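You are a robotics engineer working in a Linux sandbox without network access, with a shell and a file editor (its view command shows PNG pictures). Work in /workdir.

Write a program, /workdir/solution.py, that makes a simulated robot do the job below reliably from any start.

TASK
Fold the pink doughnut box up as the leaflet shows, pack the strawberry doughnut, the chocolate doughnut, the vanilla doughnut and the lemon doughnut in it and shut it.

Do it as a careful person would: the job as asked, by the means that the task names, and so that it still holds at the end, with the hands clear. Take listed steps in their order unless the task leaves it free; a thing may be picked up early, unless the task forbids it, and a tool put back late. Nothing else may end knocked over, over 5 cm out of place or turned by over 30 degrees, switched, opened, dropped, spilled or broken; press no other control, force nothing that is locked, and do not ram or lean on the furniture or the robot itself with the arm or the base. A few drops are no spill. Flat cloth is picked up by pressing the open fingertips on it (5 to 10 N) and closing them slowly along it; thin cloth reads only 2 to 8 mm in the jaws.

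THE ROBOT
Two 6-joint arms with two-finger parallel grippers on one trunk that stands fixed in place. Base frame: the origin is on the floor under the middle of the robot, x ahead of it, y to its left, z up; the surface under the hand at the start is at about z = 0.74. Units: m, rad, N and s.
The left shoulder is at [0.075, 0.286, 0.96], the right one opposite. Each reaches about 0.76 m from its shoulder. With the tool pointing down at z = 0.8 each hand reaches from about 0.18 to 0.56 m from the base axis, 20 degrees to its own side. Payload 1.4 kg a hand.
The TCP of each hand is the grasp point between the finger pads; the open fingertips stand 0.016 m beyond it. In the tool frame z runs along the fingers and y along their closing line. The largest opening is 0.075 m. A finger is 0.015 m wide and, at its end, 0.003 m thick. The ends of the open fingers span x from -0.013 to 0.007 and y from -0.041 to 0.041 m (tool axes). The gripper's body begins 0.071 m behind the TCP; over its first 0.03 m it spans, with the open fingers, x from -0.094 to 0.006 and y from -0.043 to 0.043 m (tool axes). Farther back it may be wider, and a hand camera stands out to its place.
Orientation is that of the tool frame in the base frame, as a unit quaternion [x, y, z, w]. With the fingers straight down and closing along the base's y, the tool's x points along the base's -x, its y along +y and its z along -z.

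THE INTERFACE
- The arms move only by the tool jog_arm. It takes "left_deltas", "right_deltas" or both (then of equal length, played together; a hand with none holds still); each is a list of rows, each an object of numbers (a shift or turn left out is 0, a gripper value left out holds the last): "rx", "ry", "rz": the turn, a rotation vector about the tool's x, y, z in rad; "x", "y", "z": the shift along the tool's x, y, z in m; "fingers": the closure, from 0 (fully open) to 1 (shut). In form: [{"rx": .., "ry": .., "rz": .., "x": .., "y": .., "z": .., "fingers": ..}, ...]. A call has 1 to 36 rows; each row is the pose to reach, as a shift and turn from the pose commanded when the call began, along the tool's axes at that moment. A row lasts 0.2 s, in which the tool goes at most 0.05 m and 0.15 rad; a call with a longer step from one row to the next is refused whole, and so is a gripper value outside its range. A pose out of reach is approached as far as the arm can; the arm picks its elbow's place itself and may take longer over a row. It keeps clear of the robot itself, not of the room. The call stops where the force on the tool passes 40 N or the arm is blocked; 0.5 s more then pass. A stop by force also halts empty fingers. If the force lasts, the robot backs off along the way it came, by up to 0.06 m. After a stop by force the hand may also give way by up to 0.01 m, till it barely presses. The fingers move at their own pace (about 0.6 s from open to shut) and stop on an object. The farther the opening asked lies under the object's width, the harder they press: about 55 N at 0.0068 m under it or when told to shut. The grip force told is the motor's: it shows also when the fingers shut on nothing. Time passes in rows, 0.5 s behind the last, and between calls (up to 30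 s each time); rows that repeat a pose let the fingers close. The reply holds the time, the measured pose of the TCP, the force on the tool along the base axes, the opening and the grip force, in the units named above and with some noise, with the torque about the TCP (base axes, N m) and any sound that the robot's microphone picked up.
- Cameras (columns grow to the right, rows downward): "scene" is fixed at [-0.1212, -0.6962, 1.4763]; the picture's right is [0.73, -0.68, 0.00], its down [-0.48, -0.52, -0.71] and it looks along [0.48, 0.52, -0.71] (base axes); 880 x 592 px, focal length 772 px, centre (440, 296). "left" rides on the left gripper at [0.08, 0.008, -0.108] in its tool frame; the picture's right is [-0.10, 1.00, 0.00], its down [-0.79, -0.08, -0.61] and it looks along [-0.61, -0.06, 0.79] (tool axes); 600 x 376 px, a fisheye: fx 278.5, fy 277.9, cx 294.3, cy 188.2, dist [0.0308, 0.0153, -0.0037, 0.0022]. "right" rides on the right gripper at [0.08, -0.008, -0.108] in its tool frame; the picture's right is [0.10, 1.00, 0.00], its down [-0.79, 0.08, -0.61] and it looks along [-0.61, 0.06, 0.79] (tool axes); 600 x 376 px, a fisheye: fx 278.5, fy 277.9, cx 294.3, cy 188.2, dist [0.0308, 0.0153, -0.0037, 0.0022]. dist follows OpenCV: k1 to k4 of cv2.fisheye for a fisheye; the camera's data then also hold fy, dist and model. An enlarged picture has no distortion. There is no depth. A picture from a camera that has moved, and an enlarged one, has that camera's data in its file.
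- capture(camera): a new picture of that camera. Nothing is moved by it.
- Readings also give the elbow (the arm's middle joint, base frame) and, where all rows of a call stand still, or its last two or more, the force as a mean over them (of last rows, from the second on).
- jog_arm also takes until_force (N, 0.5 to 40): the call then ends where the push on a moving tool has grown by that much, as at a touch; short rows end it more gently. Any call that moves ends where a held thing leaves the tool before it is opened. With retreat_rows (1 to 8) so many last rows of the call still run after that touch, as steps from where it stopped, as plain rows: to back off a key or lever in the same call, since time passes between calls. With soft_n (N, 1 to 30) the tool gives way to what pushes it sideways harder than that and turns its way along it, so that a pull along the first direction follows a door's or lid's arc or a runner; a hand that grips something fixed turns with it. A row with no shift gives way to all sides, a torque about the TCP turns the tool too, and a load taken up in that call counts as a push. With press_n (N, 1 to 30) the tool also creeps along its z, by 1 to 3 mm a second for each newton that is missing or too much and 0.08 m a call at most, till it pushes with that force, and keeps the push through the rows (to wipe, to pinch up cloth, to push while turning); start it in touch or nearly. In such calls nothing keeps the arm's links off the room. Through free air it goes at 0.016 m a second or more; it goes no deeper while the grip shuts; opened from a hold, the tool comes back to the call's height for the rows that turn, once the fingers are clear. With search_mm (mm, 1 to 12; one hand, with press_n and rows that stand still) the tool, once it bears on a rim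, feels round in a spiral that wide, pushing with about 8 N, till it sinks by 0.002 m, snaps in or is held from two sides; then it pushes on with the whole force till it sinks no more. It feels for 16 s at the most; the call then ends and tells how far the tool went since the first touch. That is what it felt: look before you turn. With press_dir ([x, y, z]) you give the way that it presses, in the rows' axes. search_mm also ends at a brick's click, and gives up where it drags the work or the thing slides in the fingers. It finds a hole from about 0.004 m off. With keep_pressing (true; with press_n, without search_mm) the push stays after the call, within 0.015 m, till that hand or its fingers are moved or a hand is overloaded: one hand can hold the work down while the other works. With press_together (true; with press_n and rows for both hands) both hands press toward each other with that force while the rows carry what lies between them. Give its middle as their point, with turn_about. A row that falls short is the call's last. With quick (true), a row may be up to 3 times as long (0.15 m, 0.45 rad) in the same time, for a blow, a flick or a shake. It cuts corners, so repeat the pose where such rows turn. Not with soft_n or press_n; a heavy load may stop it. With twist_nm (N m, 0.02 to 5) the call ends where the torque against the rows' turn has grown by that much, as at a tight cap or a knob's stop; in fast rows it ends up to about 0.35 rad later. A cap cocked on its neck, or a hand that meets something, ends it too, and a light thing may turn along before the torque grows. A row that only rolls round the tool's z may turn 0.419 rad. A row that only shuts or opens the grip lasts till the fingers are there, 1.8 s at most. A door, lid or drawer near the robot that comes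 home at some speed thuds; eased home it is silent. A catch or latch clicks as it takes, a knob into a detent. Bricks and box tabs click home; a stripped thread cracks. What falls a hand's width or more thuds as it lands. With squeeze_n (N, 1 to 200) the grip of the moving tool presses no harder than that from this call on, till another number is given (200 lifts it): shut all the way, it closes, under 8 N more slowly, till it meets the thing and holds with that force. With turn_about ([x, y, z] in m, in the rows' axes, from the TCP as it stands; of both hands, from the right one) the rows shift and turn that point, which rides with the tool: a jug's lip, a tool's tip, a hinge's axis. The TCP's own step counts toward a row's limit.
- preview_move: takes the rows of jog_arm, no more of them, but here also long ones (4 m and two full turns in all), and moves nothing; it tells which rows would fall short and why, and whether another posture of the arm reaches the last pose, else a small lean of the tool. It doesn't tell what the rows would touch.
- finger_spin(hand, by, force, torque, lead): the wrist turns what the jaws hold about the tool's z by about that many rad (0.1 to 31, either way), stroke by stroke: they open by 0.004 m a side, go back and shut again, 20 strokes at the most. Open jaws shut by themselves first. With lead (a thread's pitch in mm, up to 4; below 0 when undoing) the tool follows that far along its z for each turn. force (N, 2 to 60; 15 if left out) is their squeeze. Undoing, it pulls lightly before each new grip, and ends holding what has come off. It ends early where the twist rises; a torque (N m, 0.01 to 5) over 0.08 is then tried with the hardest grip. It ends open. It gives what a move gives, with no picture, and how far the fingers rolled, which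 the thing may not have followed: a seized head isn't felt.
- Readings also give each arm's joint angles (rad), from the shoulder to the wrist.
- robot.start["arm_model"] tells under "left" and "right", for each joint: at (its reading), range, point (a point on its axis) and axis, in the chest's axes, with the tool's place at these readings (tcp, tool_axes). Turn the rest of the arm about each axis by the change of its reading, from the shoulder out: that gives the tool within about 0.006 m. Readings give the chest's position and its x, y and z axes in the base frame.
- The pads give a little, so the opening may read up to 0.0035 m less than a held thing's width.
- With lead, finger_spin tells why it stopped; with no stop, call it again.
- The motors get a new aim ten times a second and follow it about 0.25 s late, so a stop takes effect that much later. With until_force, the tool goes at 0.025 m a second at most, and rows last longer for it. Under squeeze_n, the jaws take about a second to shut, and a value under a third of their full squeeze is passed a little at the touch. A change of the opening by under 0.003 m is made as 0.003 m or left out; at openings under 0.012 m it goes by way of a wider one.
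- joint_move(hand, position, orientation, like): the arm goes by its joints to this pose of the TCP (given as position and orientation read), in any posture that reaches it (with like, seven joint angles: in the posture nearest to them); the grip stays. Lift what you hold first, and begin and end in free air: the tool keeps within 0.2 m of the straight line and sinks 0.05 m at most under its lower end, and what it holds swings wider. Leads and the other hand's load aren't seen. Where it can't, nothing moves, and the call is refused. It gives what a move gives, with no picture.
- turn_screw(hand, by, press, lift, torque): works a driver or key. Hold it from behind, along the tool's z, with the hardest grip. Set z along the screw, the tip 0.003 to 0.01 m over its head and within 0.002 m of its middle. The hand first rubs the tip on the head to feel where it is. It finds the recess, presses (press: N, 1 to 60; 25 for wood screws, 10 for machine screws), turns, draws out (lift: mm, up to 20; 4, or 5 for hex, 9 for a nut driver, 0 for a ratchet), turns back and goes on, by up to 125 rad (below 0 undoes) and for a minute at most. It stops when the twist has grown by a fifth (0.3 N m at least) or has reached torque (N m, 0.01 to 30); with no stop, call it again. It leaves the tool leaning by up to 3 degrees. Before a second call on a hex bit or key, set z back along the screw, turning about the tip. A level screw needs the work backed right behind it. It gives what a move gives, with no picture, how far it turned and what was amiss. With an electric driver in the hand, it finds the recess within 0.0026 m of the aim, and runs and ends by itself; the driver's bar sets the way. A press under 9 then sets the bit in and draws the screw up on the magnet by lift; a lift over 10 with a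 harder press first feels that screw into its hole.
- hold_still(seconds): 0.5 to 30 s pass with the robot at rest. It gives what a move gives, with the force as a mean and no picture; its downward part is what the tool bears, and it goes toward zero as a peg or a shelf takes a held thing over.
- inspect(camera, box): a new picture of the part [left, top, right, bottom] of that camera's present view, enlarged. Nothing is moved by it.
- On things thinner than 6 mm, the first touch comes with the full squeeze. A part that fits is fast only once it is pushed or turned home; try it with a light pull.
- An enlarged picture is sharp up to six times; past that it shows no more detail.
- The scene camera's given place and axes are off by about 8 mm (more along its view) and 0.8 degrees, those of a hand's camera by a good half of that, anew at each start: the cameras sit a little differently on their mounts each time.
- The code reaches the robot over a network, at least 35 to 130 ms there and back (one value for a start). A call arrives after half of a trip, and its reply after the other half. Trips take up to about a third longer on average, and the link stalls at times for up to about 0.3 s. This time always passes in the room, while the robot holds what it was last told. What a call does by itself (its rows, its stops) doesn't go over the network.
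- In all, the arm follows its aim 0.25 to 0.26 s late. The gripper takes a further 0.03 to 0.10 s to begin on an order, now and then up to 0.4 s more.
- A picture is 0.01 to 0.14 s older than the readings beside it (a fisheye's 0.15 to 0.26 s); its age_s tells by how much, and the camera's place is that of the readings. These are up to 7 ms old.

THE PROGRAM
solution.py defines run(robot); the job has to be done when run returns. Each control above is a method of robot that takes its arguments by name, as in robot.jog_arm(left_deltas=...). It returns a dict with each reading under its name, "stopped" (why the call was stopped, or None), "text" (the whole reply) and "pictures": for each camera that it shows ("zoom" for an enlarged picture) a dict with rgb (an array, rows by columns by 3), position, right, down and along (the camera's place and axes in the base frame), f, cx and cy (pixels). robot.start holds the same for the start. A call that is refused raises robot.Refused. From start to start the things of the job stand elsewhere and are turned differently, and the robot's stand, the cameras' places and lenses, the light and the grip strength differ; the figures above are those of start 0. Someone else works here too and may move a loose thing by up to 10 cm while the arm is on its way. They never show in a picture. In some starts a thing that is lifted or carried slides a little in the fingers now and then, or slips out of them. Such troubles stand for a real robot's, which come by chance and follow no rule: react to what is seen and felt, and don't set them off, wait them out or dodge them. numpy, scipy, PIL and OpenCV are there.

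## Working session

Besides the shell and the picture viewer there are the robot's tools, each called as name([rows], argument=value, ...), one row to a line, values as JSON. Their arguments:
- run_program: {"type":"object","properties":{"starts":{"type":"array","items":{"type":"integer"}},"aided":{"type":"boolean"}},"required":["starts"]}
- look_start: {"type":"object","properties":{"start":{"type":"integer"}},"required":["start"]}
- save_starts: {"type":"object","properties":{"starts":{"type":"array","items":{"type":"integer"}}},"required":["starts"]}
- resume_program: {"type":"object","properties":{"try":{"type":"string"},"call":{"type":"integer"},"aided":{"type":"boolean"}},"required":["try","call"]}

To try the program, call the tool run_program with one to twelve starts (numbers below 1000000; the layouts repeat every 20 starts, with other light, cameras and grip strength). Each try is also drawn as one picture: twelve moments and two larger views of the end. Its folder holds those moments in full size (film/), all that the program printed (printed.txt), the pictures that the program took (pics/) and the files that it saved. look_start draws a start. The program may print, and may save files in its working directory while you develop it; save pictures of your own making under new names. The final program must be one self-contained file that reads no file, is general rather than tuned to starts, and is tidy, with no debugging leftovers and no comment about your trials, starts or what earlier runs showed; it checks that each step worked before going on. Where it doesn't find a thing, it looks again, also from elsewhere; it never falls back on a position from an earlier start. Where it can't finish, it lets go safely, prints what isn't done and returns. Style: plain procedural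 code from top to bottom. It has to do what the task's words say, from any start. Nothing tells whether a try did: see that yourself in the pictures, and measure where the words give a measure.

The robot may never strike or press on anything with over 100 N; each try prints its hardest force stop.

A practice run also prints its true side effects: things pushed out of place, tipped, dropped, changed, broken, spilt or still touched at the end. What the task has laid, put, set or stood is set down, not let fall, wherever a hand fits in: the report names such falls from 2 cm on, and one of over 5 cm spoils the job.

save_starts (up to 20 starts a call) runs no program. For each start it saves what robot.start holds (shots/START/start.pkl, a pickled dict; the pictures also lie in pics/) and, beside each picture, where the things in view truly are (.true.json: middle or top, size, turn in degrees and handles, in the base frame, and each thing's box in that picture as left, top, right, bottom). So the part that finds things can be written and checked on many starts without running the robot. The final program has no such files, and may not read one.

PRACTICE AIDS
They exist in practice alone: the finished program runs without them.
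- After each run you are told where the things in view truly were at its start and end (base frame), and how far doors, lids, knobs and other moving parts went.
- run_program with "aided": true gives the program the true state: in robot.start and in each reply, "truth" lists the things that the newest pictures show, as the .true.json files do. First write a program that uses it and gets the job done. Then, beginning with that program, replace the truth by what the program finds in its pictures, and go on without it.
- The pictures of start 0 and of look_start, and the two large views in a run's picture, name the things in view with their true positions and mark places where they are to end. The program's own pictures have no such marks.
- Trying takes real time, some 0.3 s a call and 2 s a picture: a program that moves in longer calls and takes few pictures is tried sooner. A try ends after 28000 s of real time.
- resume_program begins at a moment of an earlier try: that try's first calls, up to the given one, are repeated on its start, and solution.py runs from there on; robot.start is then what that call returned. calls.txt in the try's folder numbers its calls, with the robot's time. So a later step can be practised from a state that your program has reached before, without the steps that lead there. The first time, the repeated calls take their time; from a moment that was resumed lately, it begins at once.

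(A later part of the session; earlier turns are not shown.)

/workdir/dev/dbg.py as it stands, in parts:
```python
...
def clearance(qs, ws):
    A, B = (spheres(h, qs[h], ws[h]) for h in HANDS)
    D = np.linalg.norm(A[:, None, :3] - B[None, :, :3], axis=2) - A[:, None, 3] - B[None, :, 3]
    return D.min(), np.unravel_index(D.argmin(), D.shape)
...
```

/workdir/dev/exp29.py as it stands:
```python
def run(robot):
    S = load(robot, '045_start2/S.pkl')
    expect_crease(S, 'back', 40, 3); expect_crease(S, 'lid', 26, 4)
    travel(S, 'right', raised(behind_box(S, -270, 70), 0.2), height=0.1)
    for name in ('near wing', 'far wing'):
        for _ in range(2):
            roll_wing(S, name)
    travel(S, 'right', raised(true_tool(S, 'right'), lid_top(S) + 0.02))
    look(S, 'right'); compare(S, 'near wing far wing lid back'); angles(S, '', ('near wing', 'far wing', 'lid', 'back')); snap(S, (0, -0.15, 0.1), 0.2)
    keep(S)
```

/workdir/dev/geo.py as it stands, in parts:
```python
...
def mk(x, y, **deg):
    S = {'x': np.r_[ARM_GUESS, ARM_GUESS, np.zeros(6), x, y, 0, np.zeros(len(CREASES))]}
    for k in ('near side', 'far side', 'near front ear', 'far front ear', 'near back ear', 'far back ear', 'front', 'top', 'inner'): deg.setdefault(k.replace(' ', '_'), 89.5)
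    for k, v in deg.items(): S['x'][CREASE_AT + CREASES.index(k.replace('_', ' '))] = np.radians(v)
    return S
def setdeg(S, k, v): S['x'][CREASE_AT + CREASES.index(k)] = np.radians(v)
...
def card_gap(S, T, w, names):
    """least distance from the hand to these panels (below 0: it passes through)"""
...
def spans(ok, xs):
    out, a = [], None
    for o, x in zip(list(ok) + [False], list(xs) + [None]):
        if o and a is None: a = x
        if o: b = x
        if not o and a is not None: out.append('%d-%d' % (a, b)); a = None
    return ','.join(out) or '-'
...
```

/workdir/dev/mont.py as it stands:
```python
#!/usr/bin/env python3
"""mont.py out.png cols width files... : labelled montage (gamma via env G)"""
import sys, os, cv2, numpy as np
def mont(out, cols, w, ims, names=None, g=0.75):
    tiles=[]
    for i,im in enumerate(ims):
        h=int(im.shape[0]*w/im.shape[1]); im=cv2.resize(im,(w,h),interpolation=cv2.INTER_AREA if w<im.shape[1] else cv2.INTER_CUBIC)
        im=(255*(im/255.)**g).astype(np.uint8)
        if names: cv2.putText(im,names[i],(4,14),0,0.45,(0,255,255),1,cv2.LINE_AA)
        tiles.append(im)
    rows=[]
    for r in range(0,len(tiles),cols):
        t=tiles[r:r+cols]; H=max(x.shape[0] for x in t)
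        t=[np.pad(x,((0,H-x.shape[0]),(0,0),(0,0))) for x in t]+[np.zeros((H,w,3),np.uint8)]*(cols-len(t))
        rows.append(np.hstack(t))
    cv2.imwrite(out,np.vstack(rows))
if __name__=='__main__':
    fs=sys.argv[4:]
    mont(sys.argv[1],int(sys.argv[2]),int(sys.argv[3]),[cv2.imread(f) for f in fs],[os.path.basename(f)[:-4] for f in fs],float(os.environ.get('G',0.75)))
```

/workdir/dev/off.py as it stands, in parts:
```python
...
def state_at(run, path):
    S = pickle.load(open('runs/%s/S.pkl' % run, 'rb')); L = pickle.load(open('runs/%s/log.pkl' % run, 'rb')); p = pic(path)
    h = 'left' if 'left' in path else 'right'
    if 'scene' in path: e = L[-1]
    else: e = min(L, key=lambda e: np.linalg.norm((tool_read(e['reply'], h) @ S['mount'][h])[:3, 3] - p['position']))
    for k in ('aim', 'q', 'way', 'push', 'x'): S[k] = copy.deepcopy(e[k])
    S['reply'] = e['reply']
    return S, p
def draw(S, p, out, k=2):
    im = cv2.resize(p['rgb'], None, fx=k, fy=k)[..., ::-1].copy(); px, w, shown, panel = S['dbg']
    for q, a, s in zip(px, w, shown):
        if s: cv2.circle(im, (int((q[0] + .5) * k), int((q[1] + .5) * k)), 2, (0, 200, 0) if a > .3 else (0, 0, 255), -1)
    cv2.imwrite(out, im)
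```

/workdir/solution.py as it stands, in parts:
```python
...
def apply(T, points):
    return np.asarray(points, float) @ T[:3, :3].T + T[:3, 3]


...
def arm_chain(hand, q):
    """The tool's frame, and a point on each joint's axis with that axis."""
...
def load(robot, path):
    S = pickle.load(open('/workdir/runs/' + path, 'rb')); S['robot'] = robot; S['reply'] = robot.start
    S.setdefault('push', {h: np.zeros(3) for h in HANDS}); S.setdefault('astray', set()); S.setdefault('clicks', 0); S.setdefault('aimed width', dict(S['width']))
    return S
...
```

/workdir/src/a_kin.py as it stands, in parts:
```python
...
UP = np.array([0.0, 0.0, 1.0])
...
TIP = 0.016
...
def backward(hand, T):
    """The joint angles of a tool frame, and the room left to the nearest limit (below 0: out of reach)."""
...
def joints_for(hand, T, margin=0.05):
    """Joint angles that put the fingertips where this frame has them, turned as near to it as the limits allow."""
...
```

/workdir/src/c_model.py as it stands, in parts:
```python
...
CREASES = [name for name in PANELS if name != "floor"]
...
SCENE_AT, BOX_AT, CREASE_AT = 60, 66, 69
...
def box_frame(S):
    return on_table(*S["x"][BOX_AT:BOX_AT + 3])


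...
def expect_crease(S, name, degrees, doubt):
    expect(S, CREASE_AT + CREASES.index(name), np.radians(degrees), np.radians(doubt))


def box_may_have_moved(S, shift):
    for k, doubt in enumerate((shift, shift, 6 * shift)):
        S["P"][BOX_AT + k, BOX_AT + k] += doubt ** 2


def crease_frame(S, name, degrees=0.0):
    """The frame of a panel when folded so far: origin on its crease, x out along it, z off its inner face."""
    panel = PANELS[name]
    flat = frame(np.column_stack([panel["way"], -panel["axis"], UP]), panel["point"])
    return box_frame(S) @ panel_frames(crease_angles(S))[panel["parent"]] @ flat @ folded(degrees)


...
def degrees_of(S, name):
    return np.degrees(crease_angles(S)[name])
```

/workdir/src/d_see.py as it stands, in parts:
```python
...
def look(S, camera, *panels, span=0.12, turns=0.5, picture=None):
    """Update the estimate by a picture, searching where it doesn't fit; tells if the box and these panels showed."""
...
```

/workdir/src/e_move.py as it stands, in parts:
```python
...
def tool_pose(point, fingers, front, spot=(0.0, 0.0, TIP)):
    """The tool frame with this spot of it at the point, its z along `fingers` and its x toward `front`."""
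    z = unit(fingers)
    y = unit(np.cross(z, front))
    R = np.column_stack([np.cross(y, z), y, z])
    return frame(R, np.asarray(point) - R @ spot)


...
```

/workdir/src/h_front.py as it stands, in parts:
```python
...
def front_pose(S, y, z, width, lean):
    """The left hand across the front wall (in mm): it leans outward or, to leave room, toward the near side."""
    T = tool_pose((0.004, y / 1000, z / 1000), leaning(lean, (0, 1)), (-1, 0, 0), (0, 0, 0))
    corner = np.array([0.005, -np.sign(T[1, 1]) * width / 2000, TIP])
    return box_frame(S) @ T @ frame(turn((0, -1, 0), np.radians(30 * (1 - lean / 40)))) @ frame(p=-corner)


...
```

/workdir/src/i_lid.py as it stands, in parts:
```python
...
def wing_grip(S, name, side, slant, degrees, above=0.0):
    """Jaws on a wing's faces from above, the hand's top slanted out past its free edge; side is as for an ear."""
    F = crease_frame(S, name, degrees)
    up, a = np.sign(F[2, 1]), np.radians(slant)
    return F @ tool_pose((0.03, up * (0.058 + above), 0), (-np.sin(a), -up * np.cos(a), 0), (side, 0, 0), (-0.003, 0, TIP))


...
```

```bash
cd /workdir; cat > a.py <<'E'
from solution import *
import collections
P = pickle.load(open('runs/047_start2/probe.pkl','rb'))
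np.set_printoptions(precision=2)
n=0
for q,t in P:
    if 'at its end' in t:
        n+=1
        if n<14: print(q, t[29:130])
print()
rows=[]
for q,t in P:
    if 'at its end' in t: continue
    T,points,axes=arm_chain('right',q)
    cam=apply(T,(0.08,-0.008,-0.108))
    body=apply(T,np.array([(x,y,z) for x in (-0.094,0.006) for y in (-0.043,0.043) for z in (-0.071,-0.1)]))
    def seg(p,a,b):
        t=np.clip((p-a)@(b-a)/((b-a)@(b-a)),0,1); return np.linalg.norm(p-a-t*(b-a))
    rows.append(('body' in t, cam, body[:,0].min(), seg(cam,points[1],points[2]), min(seg(p,points[1],points[2]) for p in body), np.linalg.norm((cam-points[0])[:2]), q, t))
for r in sorted(rows,key=lambda r:r[1][0]):
    if r[0] or r[1][0]<0.2: print(int(r[0]), (r[1]*1000).round(), 'bodyx %.0f camUA %.0f bodyUA %.0f camR %.0f'%tuple(1000*np.array(r[2:6])), re.findall(r'short by ([\d.]+)', r[7]))
E
python3 a.py | head -150
```

```text
[-1.39 -0.23  2.66  0.71  0.67 -1.49] row 4 (row 4: joint 6 at its end (1 is at the shoulder); short by 0.018 m and 1.728 rad; another post
[-0.29  0.36  2.41  0.82  0.46 -1.9 ] row 4 (row 4: joint 6 at its end (1 is at the shoulder); short by 0.01 m and 1.693 rad; another postu
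[-0.37  0.14  2.04  1.25 -0.09 -1.51] row 4 (row 4: joint 6 at its end (1 is at the shoulder); short by 0.013 m and 2.443 rad; another post
[-0.89 -0.41  2.21  1.34 -0.   -1.84] row 4 (row 4: joint 6 at its end (1 is at the shoulder); short by 0.017 m and 1.85 rad; another postu
[-0.29 -0.25  2.65  0.86  0.12 -1.74] row 4 (row 4: joint 6 at its end (1 is at the shoulder); short by 0.01 m and 1.885 rad; another postu
[-0.51  0.4   2.3   0.86 -0.52 -1.53] row 4 (row 4: joint 6 at its end (1 is at the shoulder); short by 0.031 m and 2.705 rad; no clear pos
[-1.11 -0.05  2.33  0.99  0.75 -0.99] row 4 (row 4: joint 6 at its end (1 is at the shoulder); short by 0.019 m and 2.182 rad; another post
[-0.8  -0.13  2.51  0.76  0.01 -1.08] row 4 (row 4: joint 6 at its end (1 is at the shoulder); short by 0.018 m and 2.653 rad; no clear pos
[-1.02  0.26  2.26  1.36  0.3  -1.8 ] row 3, 4 (row 3: joint 6 at its end (1 is at the shoulder); short by 0.008 m and 2.548 rad; another p
[-0.85 -0.7   2.54  0.81  0.05 -1.93] row 4 (row 4: joint 6 at its end (1 is at the shoulder); short by 0.02 m and 1.693 rad; another postu
[-0.87  0.35  2.12  0.97 -0.02 -1.26] row 4 (row 4: joint 6 at its end (1 is at the shoulder); short by 0.027 m and 2.583 rad; another post
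[-0.28  0.31  2.38  0.82 -0.45 -1.94] row 4 (row 4: joint 6 at its end (1 is at the shoulder); short by 0.025 m and 2.234 rad; another post
[-0.63  0.36  2.25  0.77 -0.23 -1.76] row 4 (row 4: joint 6 at its end (1 is at the shoulder); short by 0.028 m and 2.251 rad; another post

0 [  57. -418.  933.] bodyx 116 camUA 106 bodyUA 73 camR 118 []
0 [  70. -385. 1024.] bodyx 129 camUA 85 bodyUA 119 camR 86 []
1 [  70. -407.  906.] bodyx 143 camUA 109 bodyUA 91 camR 108 ['0.003']
1 [  72. -227.  970.] bodyx 139 camUA 57 bodyUA 93 camR 74 ['0.009']
1 [  76. -272.  862.] bodyx 113 camUA 99 bodyUA 117 camR 33 ['0.007']
0 [  80. -395. 1001.] bodyx 105 camUA 84 bodyUA 148 camR 97 []
0 [  82. -208.  952.] bodyx 154 camUA 79 bodyUA 98 camR 95 []
1 [  83. -440.  943.] bodyx 128 camUA 130 bodyUA 73 camR 142 ['0.016']
0 [  85. -448.  989.] bodyx 119 camUA 139 bodyUA 75 camR 150 []
1 [  90. -337. 1020.] bodyx 159 camUA 48 bodyUA 104 camR 48 ['0.009']
1 [  91. -339.  951.] bodyx 93 camUA 47 bodyUA 49 camR 50 ['0.023']
0 [  92. -268. 1052.] bodyx 123 camUA 69 bodyUA 87 camR 45 []
1 [  94. -302.  990.] bodyx 95 camUA 35 bodyUA 76 camR 34 ['0.006']
1 [  95. -422.  892.] bodyx 130 camUA 130 bodyUA 72 camR 127 ['0.004']
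0 [  97. -357. 1020.] bodyx 167 camUA 58 bodyUA 107 camR 68 []
1 [  97. -284.  953.] bodyx 133 camUA 35 bodyUA 73 camR 41 ['0.01']
0 [  99. -115.  999.] bodyx 157 camUA 169 bodyUA 135 camR 189 []
1 [ 102. -401.  865.] bodyx 167 camUA 132 bodyUA 136 camR 110 ['0.006']
1 [ 103. -464.  901.] bodyx 154 camUA 164 bodyUA 120 camR 169 ['0.003']
1 [ 106. -260.  927.] bodyx 158 camUA 59 bodyUA 91 camR 61 ['0.013']
1 [ 107. -230. 1000.] bodyx 69 camUA 49 bodyUA 23 camR 85 ['0.032']
0 [ 108. -397.  920.] bodyx 148 camUA 97 bodyUA 156 camR 108 []
0 [ 108. -401. 1038.] bodyx 129 camUA 124 bodyUA 69 camR 112 []
1 [ 112. -341.  935.] bodyx 127 camUA 54 bodyUA 121 camR 66 ['0.025']
1 [ 112. -352.  908.] bodyx 156 camUA 81 bodyUA 100 camR 74 ['0.024']
1 [ 113. -261.  996.] bodyx 173 camUA 54 bodyUA 118 camR 66 ['0.015']
1 [ 115. -354.  972.] bodyx 172 camUA 59 bodyUA 127 camR 78 ['0.004']
0 [ 116. -393.  898.] bodyx 178 camUA 114 bodyUA 130 camR 109 []
0 [ 116. -393. 1048.] bodyx 171 camUA 116 bodyUA 104 camR 108 []
0 [ 117. -409. 1068.] bodyx 188 camUA 128 bodyUA 135 camR 123 []
0 [ 117. -325. 1042.] bodyx 121 camUA 71 bodyUA 68 camR 62 []
0 [ 119. -338.  902.] bodyx 160 camUA 77 bodyUA 85 camR 70 []
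0 [ 120. -464.  899.] bodyx 131 camUA 155 bodyUA 218 camR 175 []
0 [ 120. -326.  887.] bodyx 172 camUA 86 bodyUA 149 camR 65 []
1 [ 120. -246.  985.] bodyx 122 camUA 77 bodyUA 55 camR 81 ['0.01']
1 [ 121. -344.  850.] bodyx 189 camUA 124 bodyUA 147 camR 75 ['0.017']
0 [ 121. -266.  895.] bodyx 179 camUA 84 bodyUA 149 camR 70 []
0 [ 121. -220.  978.] bodyx 172 camUA 88 bodyUA 95 camR 101 []
1 [ 124. -309.  928.] bodyx 172 camUA 55 bodyUA 118 camR 64 ['0.031']
0 [ 124. -164.  953.] bodyx 185 camUA 131 bodyUA 138 camR 150 []
0 [ 126. -352.  988.] bodyx 179 camUA 68 bodyUA 136 camR 84 []
1 [ 127. -325.  967.] bodyx 150 camUA 52 bodyUA 115 camR 71 ['0.02']
0 [ 127. -336. 1036.] bodyx 160 camUA 68 bodyUA 129 camR 76 []
1 [ 127. -314.  915.] bodyx 184 camUA 67 bodyUA 129 camR 68 ['0.013']
0 [ 128. -200.  947.] bodyx 197 camUA 106 bodyUA 129 camR 121 []
0 [ 128. -198. 1018.] bodyx 187 camUA 116 bodyUA 116 camR 123 []
0 [ 129. -420.  999.] bodyx 126 camUA 132 bodyUA 63 camR 138 []
0 [ 130. -219. 1038.] bodyx 197 camUA 108 bodyUA 131 camR 107 []
1 [ 130. -311.  979.] bodyx 107 camUA 63 bodyUA 88 camR 71 ['0.005']
0 [ 131. -248. 1015.] bodyx 182 camUA 78 bodyUA 102 camR 88 []
0 [ 132. -424. 1007.] bodyx 190 camUA 133 bodyUA 142 camR 143 []
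0 [ 132. -201. 1024.] bodyx 156 camUA 130 bodyUA 91 camR 122 []
0 [ 132. -184. 1021.] bodyx 150 camUA 138 bodyUA 91 camR 137 []
0 [ 132. -450. 1017.] bodyx 180 camUA 157 bodyUA 124 camR 167 []
0 [ 132. -494.  942.] bodyx 188 camUA 189 bodyUA 167 camR 207 []
1 [ 133. -300.  968.] bodyx 103 camUA 70 bodyUA 75 camR 73 ['0.014']
0 [ 133. -473.  983.] bodyx 206 camUA 167 bodyUA 172 camR 187 []
1 [ 133. -229.  931.] bodyx 133 camUA 89 bodyUA 164 camR 102 ['0.017']
1 [ 133. -324.  887.] bodyx 160 camUA 93 bodyUA 143 camR 77 ['0.01']
0 [ 134. -163.  890.] bodyx 182 camUA 156 bodyUA 143 camR 156 []
0 [ 136. -172. 1015.] bodyx 204 camUA 124 bodyUA 148 camR 149 []
0 [ 137. -211. 1016.] bodyx 178 camUA 106 bodyUA 104 camR 117 []
0 [ 137. -208. 1007.] bodyx 207 camUA 105 bodyUA 139 camR 120 []
0 [ 137. -102.  982.] bodyx 168 camUA 196 bodyUA 140 camR 213 []
1 [ 138. -319.  938.] bodyx 190 camUA 70 bodyUA 128 camR 80 ['0.005']
1 [ 138. -319.  906.] bodyx 141 camUA 83 bodyUA 126 camR 80 ['0.031']
0 [ 138. -373. 1047.] bodyx 194 camUA 101 bodyUA 126 camR 107 []
0 [ 138. -216. 1025.] bodyx 191 camUA 109 bodyUA 115 camR 115 []
0 [ 139. -375.  932.] bodyx 194 camUA 100 bodyUA 127 camR 109 []
0 [ 139. -268.  984.] bodyx 210 camUA 69 bodyUA 135 camR 85 []
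0 [ 140. -290. 1033.] bodyx 156 camUA 86 bodyUA 112 camR 81 []
0 [ 140. -433.  949.] bodyx 140 camUA 129 bodyUA 201 camR 155 []
0 [ 141. -266.  953.] bodyx 191 camUA 68 bodyUA 146 camR 87 []
0 [ 141. -327.  956.] bodyx 186 camUA 65 bodyUA 138 camR 85 []
0 [ 141. -399. 1017.] bodyx 189 camUA 117 bodyUA 122 camR 128 []
0 [ 142. -348.  979.] bodyx 205 camUA 76 bodyUA 146 camR 95 []
0 [ 142. -263. 1022.] bodyx 188 camUA 86 bodyUA 114 camR 90 []
1 [ 142. -261.  936.] bodyx 169 camUA 80 bodyUA 103 camR 91 ['0.004']
1 [ 142. -234.  855.] bodyx 185 camUA 136 bodyUA 174 camR 106 ['0.009']
0 [ 143. -271.  914.] bodyx 212 camUA 82 bodyUA 135 camR 88 []
1 [ 144. -346.  965.] bodyx 138 camUA 77 bodyUA 124 camR 96 ['0.01']
0 [ 144. -148. 1063.] bodyx 197 camUA 169 bodyUA 152 camR 173 []
0 [ 144. -211.  873.] bodyx 208 camUA 134 bodyUA 151 camR 122 []
0 [ 144. -460. 1030.] bodyx 185 camUA 163 bodyUA 128 camR 181 []
0 [ 144. -365.  953.] bodyx 196 camUA 87 bodyUA 159 camR 106 []
0 [ 146. -249. 1029.] bodyx 150 camUA 104 bodyUA 81 camR 100 []
0 [ 147. -346.  997.] bodyx 214 camUA 82 bodyUA 145 camR 98 []
0 [ 147. -263.  919.] bodyx 191 camUA 91 bodyUA 138 camR 95 []
0 [ 147. -397.  957.] bodyx 163 camUA 117 bodyUA 84 camR 130 []
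1 [ 147. -191.  965.] bodyx 153 camUA 127 bodyUA 78 camR 140 ['0.005']
0 [ 148. -209.  901.] bodyx 212 camUA 123 bodyUA 143 camR 127 []
0 [ 149. -206.  950.] bodyx 161 camUA 116 bodyUA 82 camR 130 []
0 [ 150. -354.  900.] bodyx 207 camUA 107 bodyUA 146 camR 105 []
0 [ 152. -459. 1054.] bodyx 226 camUA 169 bodyUA 184 camR 183 []
0 [ 152. -257.  986.] bodyx 210 camUA 81 bodyUA 149 camR 101 []
0 [ 153. -222.  929.] bodyx 213 camUA 106 bodyUA 159 camR 121 []
0 [ 153. -411. 1039.] bodyx 171 camUA 150 bodyUA 120 camR 145 []
0 [ 153. -523.  910.] bodyx 192 camUA 230 bodyUA 179 camR 242 []
1 [ 154. -395.  921.] bodyx 135 camUA 130 bodyUA 75 camR 134 ['0.035']
0 [ 155. -403.  944.] bodyx 172 camUA 127 bodyUA 95 camR 140 []
0 [ 155. -302.  886.] bodyx 224 camUA 106 bodyUA 162 camR 95 []
0 [ 156. -259.  939.] bodyx 198 camUA 89 bodyUA 134 camR 105 []
0 [ 157. -284.  962.] bodyx 204 camUA 76 bodyUA 142 camR 98 []
0 [ 158. -401. 1064.] bodyx 154 camUA 152 bodyUA 97 camR 141 []
0 [ 158. -200.  987.] bodyx 147 camUA 131 bodyUA 73 camR 140 []
0 [ 158. -236.  960.] bodyx 220 camUA 100 bodyUA 142 camR 117 []
1 [ 159. -317.  934.] bodyx 149 camUA 93 bodyUA 106 camR 100 ['0.009']
0 [ 159. -161.  929.] bodyx 175 camUA 161 bodyUA 130 camR 171 []
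0 [ 160. -302.  869.] bodyx 183 camUA 121 bodyUA 144 camR 100 []
1 [ 161. -435.  962.] bodyx 138 camUA 156 bodyUA 76 camR 169 ['0.024']
0 [ 161. -223.  959.] bodyx 215 camUA 105 bodyUA 162 camR 127 []
1 [ 161. -327. 1008.] bodyx 36 camUA 103 bodyUA 43 camR 105 ['0.004']
0 [ 162. -434.  996.] bodyx 176 camUA 131 bodyUA 207 camR 168 []
0 [ 162. -483.  878.] bodyx 183 camUA 207 bodyUA 149 camR 209 []
0 [ 162. -346.  941.] bodyx 232 camUA 95 bodyUA 166 camR 112 []
1 [ 162. -206.  984.] bodyx 106 camUA 136 bodyUA 62 camR 139 ['0.036']
0 [ 163. -289.  998.] bodyx 228 camUA 88 bodyUA 154 camR 104 []
0 [ 164. -347. 1004.] bodyx 215 camUA 101 bodyUA 136 camR 114 []
0 [ 164. -524.  965.] bodyx 168 camUA 229 bodyUA 149 camR 247 []
0 [ 164. -486.  902.] bodyx 218 camUA 183 bodyUA 203 camR 213 []
1 [ 165. -358.  848.] bodyx 216 camUA 150 bodyUA 181 camR 120 ['0.013']
0 [ 165. -186.  957.] bodyx 214 camUA 133 bodyUA 134 camR 155 []
0 [ 166. -307. 1071.] bodyx 214 camUA 95 bodyUA 151 camR 106 []
0 [ 167. -177.  974.] bodyx 184 camUA 149 bodyUA 112 camR 163 []
0 [ 167. -375.  909.] bodyx 222 camUA 122 bodyUA 182 camR 131 []
0 [ 167. -175. 1078.] bodyx 193 camUA 164 bodyUA 134 camR 165 []
0 [ 167. -437.  976.] bodyx 181 camUA 160 bodyUA 111 camR 174 []
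0 [ 167. -312. 1000.] bodyx 203 camUA 93 bodyUA 137 camR 108 []
0 [ 168. -354.  975.] bodyx 183 camUA 107 bodyUA 108 camR 120 []
0 [ 168. -335. 1058.] bodyx 188 camUA 105 bodyUA 155 camR 114 []
0 [ 168. -418.  938.] bodyx 226 camUA 145 bodyUA 157 camR 160 []
0 [ 169. -439. 1013.] bodyx 149 camUA 170 bodyUA 87 camR 176 []
0 [ 169. -303.  880.] bodyx 197 camUA 120 bodyUA 161 camR 109 []
0 [ 169. -345.  896.] bodyx 167 camUA 119 bodyUA 97 camR 118 []
0 [ 170. -311. 1028.] bodyx 172 camUA 115 bodyUA 131 camR 111 []
0 [ 171. -299.  984.] bodyx 225 camUA 94 bodyUA 157 camR 111 []Exception ignored on flushing sys.stdout:
BrokenPipeError: [Errno 32] Broken pipe
```

View /workdir/runs/046_start2/film/11_584s.png

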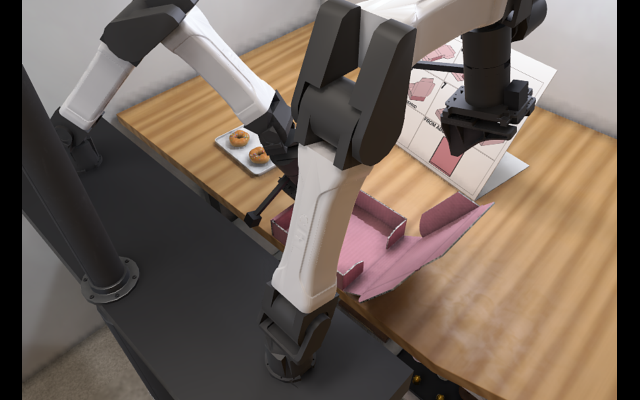

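```bash
cd /workdir
cat >> dev/geo.py <<'E'
def seg(p,a,b):
    t=np.clip((p-a)@(b-a)/((b-a)@(b-a)),0,1); return np.linalg.norm(p-a-np.multiply.outer(t,b-a),axis=-1)
BODY=np.array([(x,y,z) for x in (-0.094,0.006) for y in (-0.043,0.043) for z in (-0.071,-0.1)])
def own_gap(hand,q):
    T,points,axes=arm_chain(hand,q)
    cam=apply(T,(0.08,0,-0.108)); body=apply(T,BODY)
    foot=points[0]-0.1*UP
    g=min(seg(cam,points[1],points[2])-0.08, seg(body,points[1],points[2]).min()-0.082, seg(cam,foot,points[0])-0.105, seg(body,foot,points[0]).min()-0.082)
    st=lambda p,r: np.hypot(np.maximum(p[...,0]-0.15,0),np.maximum(p[...,2]-0.893,0)).min()-r
    return min(g, st(cam,0.03), st(body,0.02))
E
cat > a.py <<'E'
from dev.geo import *
P = [(q,t) for q,t in pickle.load(open('runs/047_start2/probe.pkl','rb')) if 'at its end' not in t]
g=np.array([own_gap('right',q) for q,t in P]); bad=np.array(['body' in t for q,t in P])
print('bad', np.sort(1000*g[bad])[-8:], 'good below 0', (g[~bad]<0).sum(), (~bad).sum())
D=np.arange(0,160,5)
for y in (-0.12,-0.205):
  for x,yaw in ((0.35,0),(0.38,0),(0.36,10),(0.37,10),(0.35,20),(0.36,20),(0.35,30),(0.38,-10)):
    for back,lid in ((40,26),(40,8)):
        S=mk(x,y,back=back,lid=lid); S['x'][BOX_AT+2]=np.radians(yaw)
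        out=[]
        for side,slant in ((1,15),(1,25),(1,42),(-1,0),(-1,15),(-1,28)):
            ok=[]
            for d in D:
                q,room=backward('right',wing_grip(S,'near wing',side,slant,d)); ok.append(room>0.06 and own_gap('right',q)>0.01)
            out.append('%d/%d:%s'%(side,slant,spans(ok,D)))
        print(y,x,yaw,lid,' '.join(out))
E
python3 a.py
```

```text
bad [ 4.3  9.9 10.  13.3 17.  19.8 23.8 34.9] good below 0 57 371
-0.12 0.35 0 26 1/15:40-130 1/25:45-120 1/42:55-105 -1/0:80-155 -1/15:60-155 -1/28:60-145
-0.12 0.35 0 8 1/15:0-10,45-155 1/25:50-140 1/42:55-130 -1/0:105-155 -1/15:90-155 -1/28:80-135
-0.12 0.38 0 26 1/15:25-130 1/25:35-120 1/42:40-105 -1/0:75-155 -1/15:65-155 -1/28:50-135
-0.12 0.38 0 8 1/15:0-155 1/25:0-5,35-135 1/42:50-125 -1/0:105-155 -1/15:90-145 -1/28:75-130
-0.12 0.36 10 26 1/15:0-140 1/25:0-10,30-135 1/42:45-115 -1/0:90-155 -1/15:75-155 -1/28:65-130
-0.12 0.36 10 8 1/15:0-130 1/25:0-125 1/42:15-20,40-120 -1/0:- -1/15:100-125 -1/28:90-125
-0.12 0.37 10 26 1/15:0-140 1/25:0-135 1/42:40-115 -1/0:90-155 -1/15:75-150 -1/28:65-130
-0.12 0.37 10 8 1/15:0-130 1/25:0-125 1/42:15-120 -1/0:- -1/15:100-120 -1/28:90-120
-0.12 0.35 20 26 1/15:0-145 1/25:0-130 1/42:0-20,35-120 -1/0:100-155 -1/15:90-140 -1/28:80-130
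-0.12 0.35 20 8 1/15:0-110 1/25:0-115 1/42:0-120 -1/0:- -1/15:0-0 -1/28:0-0,100-115
-0.12 0.36 20 26 1/15:0-140 1/25:0-130 1/42:0-120 -1/0:100-155 -1/15:90-135 -1/28:80-125
-0.12 0.36 20 8 1/15:0-105 1/25:0-115 1/42:0-115 -1/0:- -1/15:0-0 -1/28:0-0,100-115
-0.12 0.35 30 26 1/15:0-130 1/25:0-125 1/42:0-120 -1/0:105-130 -1/15:100-125 -1/28:90-125
-0.12 0.35 30 8 1/15:35-70 1/25:5-100 1/42:0-115 -1/0:- -1/15:- -1/28:0-0
-0.12 0.38 -10 26 1/15:30-115 1/25:35-105 1/42:50-85 -1/0:60-155 -1/15:50-155 -1/28:45-150
-0.12 0.38 -10 8 1/15:50-150 1/25:50-145 1/42:65-130 -1/0:95-155 -1/15:75-155 -1/28:65-150
-0.205 0.35 0 26 1/15:0-150 1/25:0-10,50-140 1/42:0-0,60-125 -1/0:100-155 -1/15:85-155 -1/28:75-140
-0.205 0.35 0 8 1/15:0-125 1/25:0-125 1/42:25-25,50-125 -1/0:- -1/15:110-120 -1/28:100-125
-0.205 0.38 0 26 1/15:0-145 1/25:0-135 1/42:0-5,50-120 -1/0:95-155 -1/15:85-150 -1/28:75-130
-0.205 0.38 0 8 1/15:0-120 1/25:0-120 1/42:15-120 -1/0:- -1/15:105-115 -1/28:95-120
-0.205 0.36 10 26 1/15:0-145 1/25:0-135 1/42:0-30,45-125 -1/0:105-155 -1/15:95-140 -1/28:0-0,85-130
-0.205 0.36 10 8 1/15:10-100 1/25:0-115 1/42:15-120 -1/0:- -1/15:0-5 -1/28:105-115
-0.205 0.37 10 26 1/15:0-140 1/25:0-130 1/42:0-125 -1/0:105-155 -1/15:95-135 -1/28:85-130
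-0.205 0.37 10 8 1/15:10-95 1/25:0-110 1/42:15-120 -1/0:- -1/15:0-0 -1/28:105-115
-0.205 0.35 20 26 1/15:0-135 1/25:0-130 1/42:0-125 -1/0:- -1/15:0-0,105-130 -1/28:0-5,100-130
-0.205 0.35 20 8 1/15:- 1/25:15-100 1/42:0-115 -1/0:- -1/15:- -1/28:0-10
-0.205 0.36 20 26 1/15:0-130 1/25:0-130 1/42:0-125 -1/0:- -1/15:0-0,105-130 -1/28:0-0,95-130
-0.205 0.36 20 8 1/15:- 1/25:15-100 1/42:0-115 -1/0:- -1/15:- -1/28:0-5
-0.205 0.35 30 26 1/15:0-120 1/25:0-125 1/42:0-125 -1/0:- -1/15:0-5,110-120 -1/28:0-5,105-130
-0.205 0.35 30 8 1/15:- 1/25:40-80 1/42:10-110 -1/0:- -1/15:- -1/28:-
-0.205 0.38 -10 26 1/15:0-0,35-135 1/25:45-130 1/42:50-115 -1/0:85-155 -1/15:70-155 -1/28:65-140
-0.205 0.38 -10 8 1/15:0-145 1/25:15-20,40-135 1/42:55-125 -1/0:110-155 -1/15:100-140 -1/28:85-130
```

```bash
cd /workdir; cat > a.py <<'E'
from dev.geo import *
D=np.arange(0,160,5)
for y in (-0.12,-0.205):
  for x,yaw in ((0.35,0),(0.37,0),(0.37,-10),(0.37,10)):
    for back,lid in ((36,40),(36,55),(36,70)):
        S=mk(x,y,back=back,lid=lid); S['x'][BOX_AT+2]=np.radians(yaw)
        ql=joints_for('left',front_pose(S,86,4,3,0))
        out=[]
        for name,side,slant in (('near',1,20),('near',-1,0),('near',-1,12),('near',-1,22),('far',-1,0),('far',1,42)):
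            ok=[]; cl=[]
            for d in D:
                q,room=backward('right',wing_grip(S,name+' wing',side,slant,d)); ok.append(room>0.06 and own_gap('right',q)>0.01)
                if ok[-1]: cl.append(clearance({'left':ql,'right':q},{'left':0.01,'right':0.01})[0])
            out.append('%s%d/%d:%s(%d)'%(name[0],side,slant,spans(ok,D),1000*min(cl+[0.999])))
        print(y,x,yaw,lid,' '.join(out))
E
python3 a.py
```

```text
-0.12 0.35 0 40 n1/20:35-110(76) n-1/0:60-155(128) n-1/12:50-155(103) n-1/22:50-155(84) f-1/0:0-115(158) f1/42:90-155(65)
-0.12 0.35 0 55 n1/20:20-80(21) n-1/0:35-155(56) n-1/12:35-155(35) n-1/22:35-145(22) f-1/0:0-130(95) f1/42:100-155(13)
-0.12 0.35 0 70 n1/20:0-60(32) n-1/0:20-155(-6) n-1/12:15-155(-25) n-1/22:20-95(-55) f-1/0:65-140(42) f1/42:120-155(-26)
-0.12 0.37 0 40 n1/20:30-110(76) n-1/0:60-155(128) n-1/12:50-155(103) n-1/22:45-155(84) f-1/0:25-115(159) f1/42:90-155(66)
-0.12 0.37 0 55 n1/20:10-85(12) n-1/0:40-155(56) n-1/12:30-155(35) n-1/22:30-130(22) f-1/0:45-130(96) f1/42:105-155(13)
-0.12 0.37 0 70 n1/20:0-65(24) n-1/0:20-155(-6) n-1/12:15-155(-24) n-1/22:15-90(-50) f-1/0:85-140(43) f1/42:120-155(-26)
-0.12 0.37 -10 40 n1/20:25-90(76) n-1/0:45-155(127) n-1/12:40-155(102) n-1/22:40-155(83) f-1/0:0-125(162) f1/42:90-155(69)
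-0.12 0.37 -10 55 n1/20:0-65(48) n-1/0:25-155(55) n-1/12:20-155(34) n-1/22:20-125(20) f-1/0:0-135(100) f1/42:110-155(13)
-0.12 0.37 -10 70 n1/20:0-50(32) n-1/0:10-155(-7) n-1/12:0-110(-24) n-1/22:0-70(-50) f-1/0:90-150(48) f1/42:130-155(-23)
-0.12 0.37 10 40 n1/20:0-120(73) n-1/0:75-155(125) n-1/12:65-155(100) n-1/22:60-140(81) f-1/0:70-105(152) f1/42:90-155(60)
-0.12 0.37 10 55 n1/20:15-100(2) n-1/0:55-155(54) n-1/12:50-155(33) n-1/22:40-135(20) f-1/0:65-120(89) f1/42:95-155(13)
-0.12 0.37 10 70 n1/20:0-80(-5) n-1/0:35-155(-7) n-1/12:30-155(-27) n-1/22:25-110(-59) f-1/0:80-130(36) f1/42:110-155(-26)
-0.205 0.35 0 40 n1/20:0-0,45-130(75) n-1/0:85-155(126) n-1/12:75-155(101) n-1/22:70-155(82) f-1/0:30-100(140) f1/42:80-155(62)
-0.205 0.35 0 55 n1/20:40-105(3) n-1/0:60-155(55) n-1/12:60-155(34) n-1/22:60-155(21) f-1/0:0-115(92) f1/42:90-155(13)
-0.205 0.35 0 70 n1/20:30-80(-6) n-1/0:45-155(-6) n-1/12:45-155(-26) n-1/22:50-150(-58) f-1/0:0-130(39) f1/42:105-155(-26)
-0.205 0.37 0 40 n1/20:0-5,35-130(75) n-1/0:85-155(127) n-1/12:75-155(102) n-1/22:65-150(83) f-1/0:55-105(145) f1/42:85-155(63)
-0.205 0.37 0 55 n1/20:35-105(4) n-1/0:60-155(55) n-1/12:50-155(34) n-1/22:55-155(21) f-1/0:25-115(93) f1/42:90-155(13)
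-0.205 0.37 0 70 n1/20:25-80(-7) n-1/0:40-155(-6) n-1/12:40-155(-25) n-1/22:40-135(-58) f-1/0:30-130(40) f1/42:105-155(-26)
-0.205 0.37 -10 40 n1/20:40-120(76) n-1/0:70-155(128) n-1/12:60-155(103) n-1/22:60-155(84) f-1/0:0-110(161) f1/42:85-155(68)
-0.205 0.37 -10 55 n1/20:30-90(6) n-1/0:45-155(56) n-1/12:45-155(35) n-1/22:50-155(22) f-1/0:0-125(98) f1/42:95-155(13)
-0.205 0.37 -10 70 n1/20:10-65(21) n-1/0:25-155(-6) n-1/12:30-155(-24) n-1/22:30-110(-56) f-1/0:35-135(46) f1/42:115-155(-26)
-0.205 0.37 10 40 n1/20:0-140(71) n-1/0:95-155(123) n-1/12:85-155(98) n-1/22:80-145(79) f-1/0:85-95(126) f1/42:80-155(56)
-0.205 0.37 10 55 n1/20:0-10,35-120(0) n-1/0:75-155(51) n-1/12:65-155(30) n-1/22:60-155(18) f-1/0:45-110(85) f1/42:85-155(12)
-0.205 0.37 10 70 n1/20:35-95(-43) n-1/0:55-155(-9) n-1/12:50-155(-29) n-1/22:50-155(-61) f-1/0:25-120(32) f1/42:95-155(-26)
```

```bash
cd /workdir; head -30 runs/046_start2/printed.txt | cut -c1-260; cat > a.py <<'E'
from dev.off import *
fs=[]
for n in (341,346,356,367):
    S,p=state_at('046_start2','runs/046_start2/pics/%d_right.png'%n)
    for crease, doubt in (("back", 3), ("lid", 5), ('far wing', 6)): expect_crease(S, crease, degrees_of(S, crease), doubt)
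    box_may_have_moved(S,0.002)
    print(n, look(S,'right',picture=p), S['share'], {k:round(degrees_of(S,k)) for k in CREASES})
    draw(S,p,'/tmp/f%d.png'%n); fs.append('/tmp/f%d.png'%n)
import os; os.system('python3 dev/mont.py /tmp/m.png 2 750 '+' '.join(fs))
E
python3 a.py
```

```text
near wing [  1.  20.   1. 128.]
517 near wing lid search 0.43 flap 3/0 near wing 1/1 lid 26/26 [ 342.6 -137.5] -0.9 ([0.342, -0.13], -1.0)
near wing [  1.  20.   1. 128.]
521 near wing lid near 0.66 front 96/90 near wing 0/1 near side 92/89 lid 24/26 [ 344.9 -137.9] -1.1 ([0.342, -0.13], -1.0)
526 gripped w 2.0 51.7 [32.8 58.3  0.5] [1.7, -2.8, 1.3] 0.9 [-2.9  7.9] 0
TEXT ["rightm can: row 2 (row 2: the arm would meet the robot's body; short by 0.004 m and 0.087 rad)"]
far wing [ -1.   0.   0. 105.]
536 far wing lid near 0.69 front 95/90 far wing -0/1 near side 92/89 lid 28/27 [ 347.7 -136.5] -1.0 ([0.342, -0.13], -1.0)
540 gripped w 2.0 50.8 [ 29.8 -60.4   1.1] [0.8, 0.5, 2.0] 0.1 [-5.7  6.5] -0
550 rolled w 2.1 50.6 [ -7.8 -58.2  29.9] [3.5, -0.8, 2.0] 104.0 [-5.7  6.5] -0
[0.07, 0.25, -0.08] [ -3.5 -13.1   3.2 -10.4  -7.3  19.9] [-1.  -1.   1.  -1.   0.8  1. ]
far wing [  1.  42.  80. 156.]
562 far wing lid near 0.80 front 95/90 near side 92/89 far wing 61/60 lid 23/26 [ 346.8 -136.6] -0.5 ([0.342, -0.131], -1.0)
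567 gripped w 2.1 50.4 [  9.8 -55.1  31.1] [6.2, -0.6, 1.2] 79.4 [-2.8  4.6] 1
576 rolled w 2.1 51.4 [-32.3 -56.   11.5] [2.5, -1.1, 0.2] 153.1 [-3.8  3.6] 1
[0.05, 0.13, -0.2] [ -1.2  -7.1   2.4 -17.5  22.1  23.8] [-1. -1.  1. -1.  1.  1.]
583 near wing far wing lid back near 0.71 front 95/90 near side 92/89 far wing 91/90 [ 347.1 -138.3] -0.3 ([0.343, -0.133], 0.0)
583  ['?', 89.9, 25.2, '?'] [-4.1  5.3] 0
ALERTS ['527 short']
341 False search 0.00 {'front': 90, 'top': 80, 'inner': 101, 'back': 40, 'lid': 26, 'flap': 3, 'near side': 89, 'near front ear': 90, 'near back ear': 88, 'near wing': 1, 'far side': 90, 'far front ear': 90, 'far back ear': 90, 'far wing': 0}
346 True wide 0.57 {'front': 91, 'top': 80, 'inner': 101, 'back': 42, 'lid': 24, 'flap': 3, 'near side': 90, 'near front ear': 90, 'near back ear': 88, 'near wing': 1, 'far side': 90, 'far front ear': 90, 'far back ear': 90, 'far wing': 0}
356 True near 0.68 {'front': 95, 'top': 80, 'inner': 101, 'back': 38, 'lid': 28, 'flap': 0, 'near side': 93, 'near front ear': 90, 'near back ear': 90, 'near wing': 76, 'far side': 91, 'far front ear': 90, 'far back ear': 90, 'far wing': 0}
367 True near 0.80 {'front': 95, 'top': 80, 'inner': 101, 'back': 37, 'lid': 23, 'flap': 1, 'near side': 92, 'near front ear': 90, 'near back ear': 90, 'near wing': 75, 'far side': 90, 'far front ear': 90, 'far back ear': 90, 'far wing': 61}
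```

View /tmp/m.png

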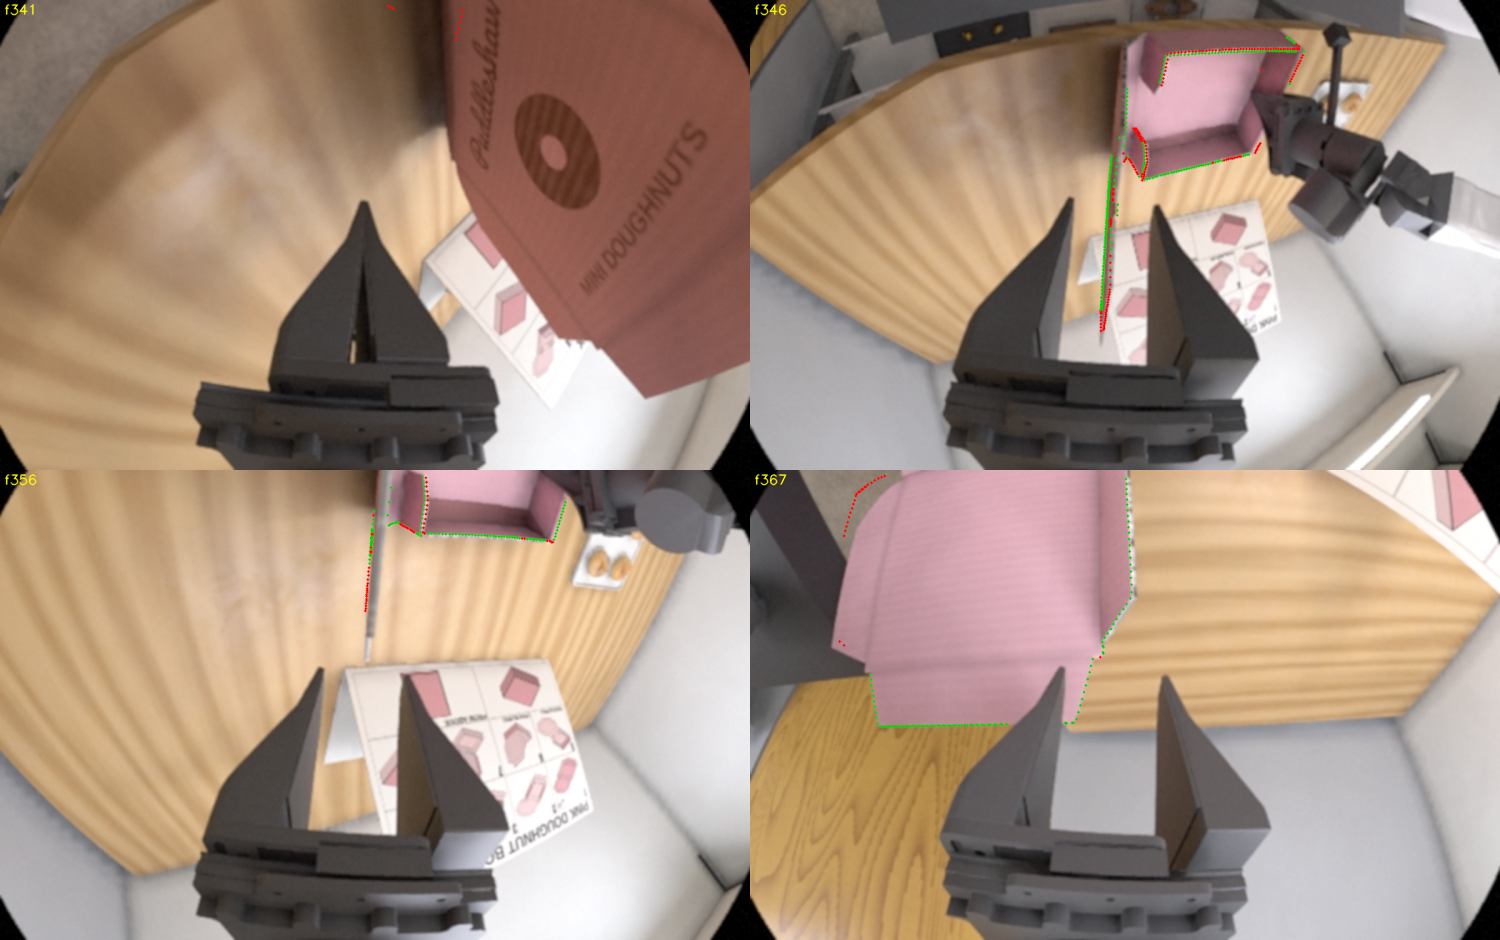

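```bash
cd /workdir; cat > a.py <<'E'
from dev.geo import *
def flap_grip(S, degrees, slant, X):
    a=np.radians(slant)
    F=crease_frame(S,'flap',degrees); s=np.sign(F[:3,1]@box_frame(S)[:3,0])
    return F @ tool_pose((0.013, s*X, 0), (-np.cos(a), s*np.sin(a), 0), (0,-s,0), (-0.003,0,TIP))
D=np.arange(0,160,5)
for y in (-0.12,-0.205):
  for x,yaw in ((0.35,0),(0.37,10),(0.37,-10)):
    for back,lid in ((36,28),(36,0),(26,0)):
        S=mk(x,y,back=back,lid=lid,near_wing=90,far_wing=90); S['x'][BOX_AT+2]=np.radians(yaw)
        ql=joints_for('left',front_pose(S,86,4,3,0))
        out=[]
        for slant,X in ((0,-0.02),(15,0.0),(15,0.03),(30,0.03)):
            ok=[]; 
            for d in D:
                T=flap_grip(S,d,slant,X); q,room=backward('right',T); setdeg(S,'flap',d)
                ok.append(room>0.08 and own_gap('right',q)>0.01 and clearance({'left':ql,'right':q},{'left':0.01,'right':0.01})[0]>0.02 and min(card_gap(S,T,0.003,('lid','near wing','far wing','near side','near back ear','far back ear')).values())>0.002)
            out.append('%d/%d:%s'%(slant,X*1000,spans(ok,D)))
        print(y,x,yaw,back,lid,' '.join(out))
E
python3 a.py
```

```text
-0.12 0.35 0 36 28 0/-20:0-75 15/0:0-95 15/30:0-100 30/30:0-105
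-0.12 0.35 0 36 0 0/-20:20-130 15/0:5-135 15/30:5-135 30/30:0-115
-0.12 0.35 0 26 0 0/-20:25-145 15/0:15-140 15/30:15-140 30/30:0-115
-0.12 0.37 10 36 28 0/-20:15-90 15/0:0-95 15/30:0-105 30/30:0-100
-0.12 0.37 10 36 0 0/-20:35-135 15/0:15-140 15/30:20-140 30/30:0-115
-0.12 0.37 10 26 0 0/-20:40-145 15/0:25-140 15/30:30-140 30/30:10-115
-0.12 0.37 -10 36 28 0/-20:0-60 15/0:0-85 15/30:0-85 30/30:0-105
-0.12 0.37 -10 36 0 0/-20:10-120 15/0:0-135 15/30:0-135 30/30:0-115
-0.12 0.37 -10 26 0 0/-20:15-140 15/0:5-140 15/30:5-140 30/30:0-115
-0.205 0.35 0 36 28 0/-20:10-100 15/0:0-95 15/30:0-105 30/30:0-100
-0.205 0.35 0 36 0 0/-20:35-135 15/0:20-140 15/30:20-140 30/30:5-115
-0.205 0.35 0 26 0 0/-20:40-145 15/0:30-140 15/30:30-140 30/30:15-115
-0.205 0.37 10 36 28 0/-20:20-105 15/0:0-90 15/30:5-100 30/30:0-95
-0.205 0.37 10 36 0 0/-20:45-140 15/0:30-135 15/30:35-140 30/30:15-115
-0.205 0.37 10 26 0 0/-20:50-150 15/0:40-140 15/30:40-140 30/30:25-115
-0.205 0.37 -10 36 28 0/-20:0-85 15/0:0-100 15/30:0-105 30/30:0-105
-0.205 0.37 -10 36 0 0/-20:25-135 15/0:10-135 15/30:10-135 30/30:0-115
-0.205 0.37 -10 26 0 0/-20:30-150 15/0:20-140 15/30:20-140 30/30:5-115
```

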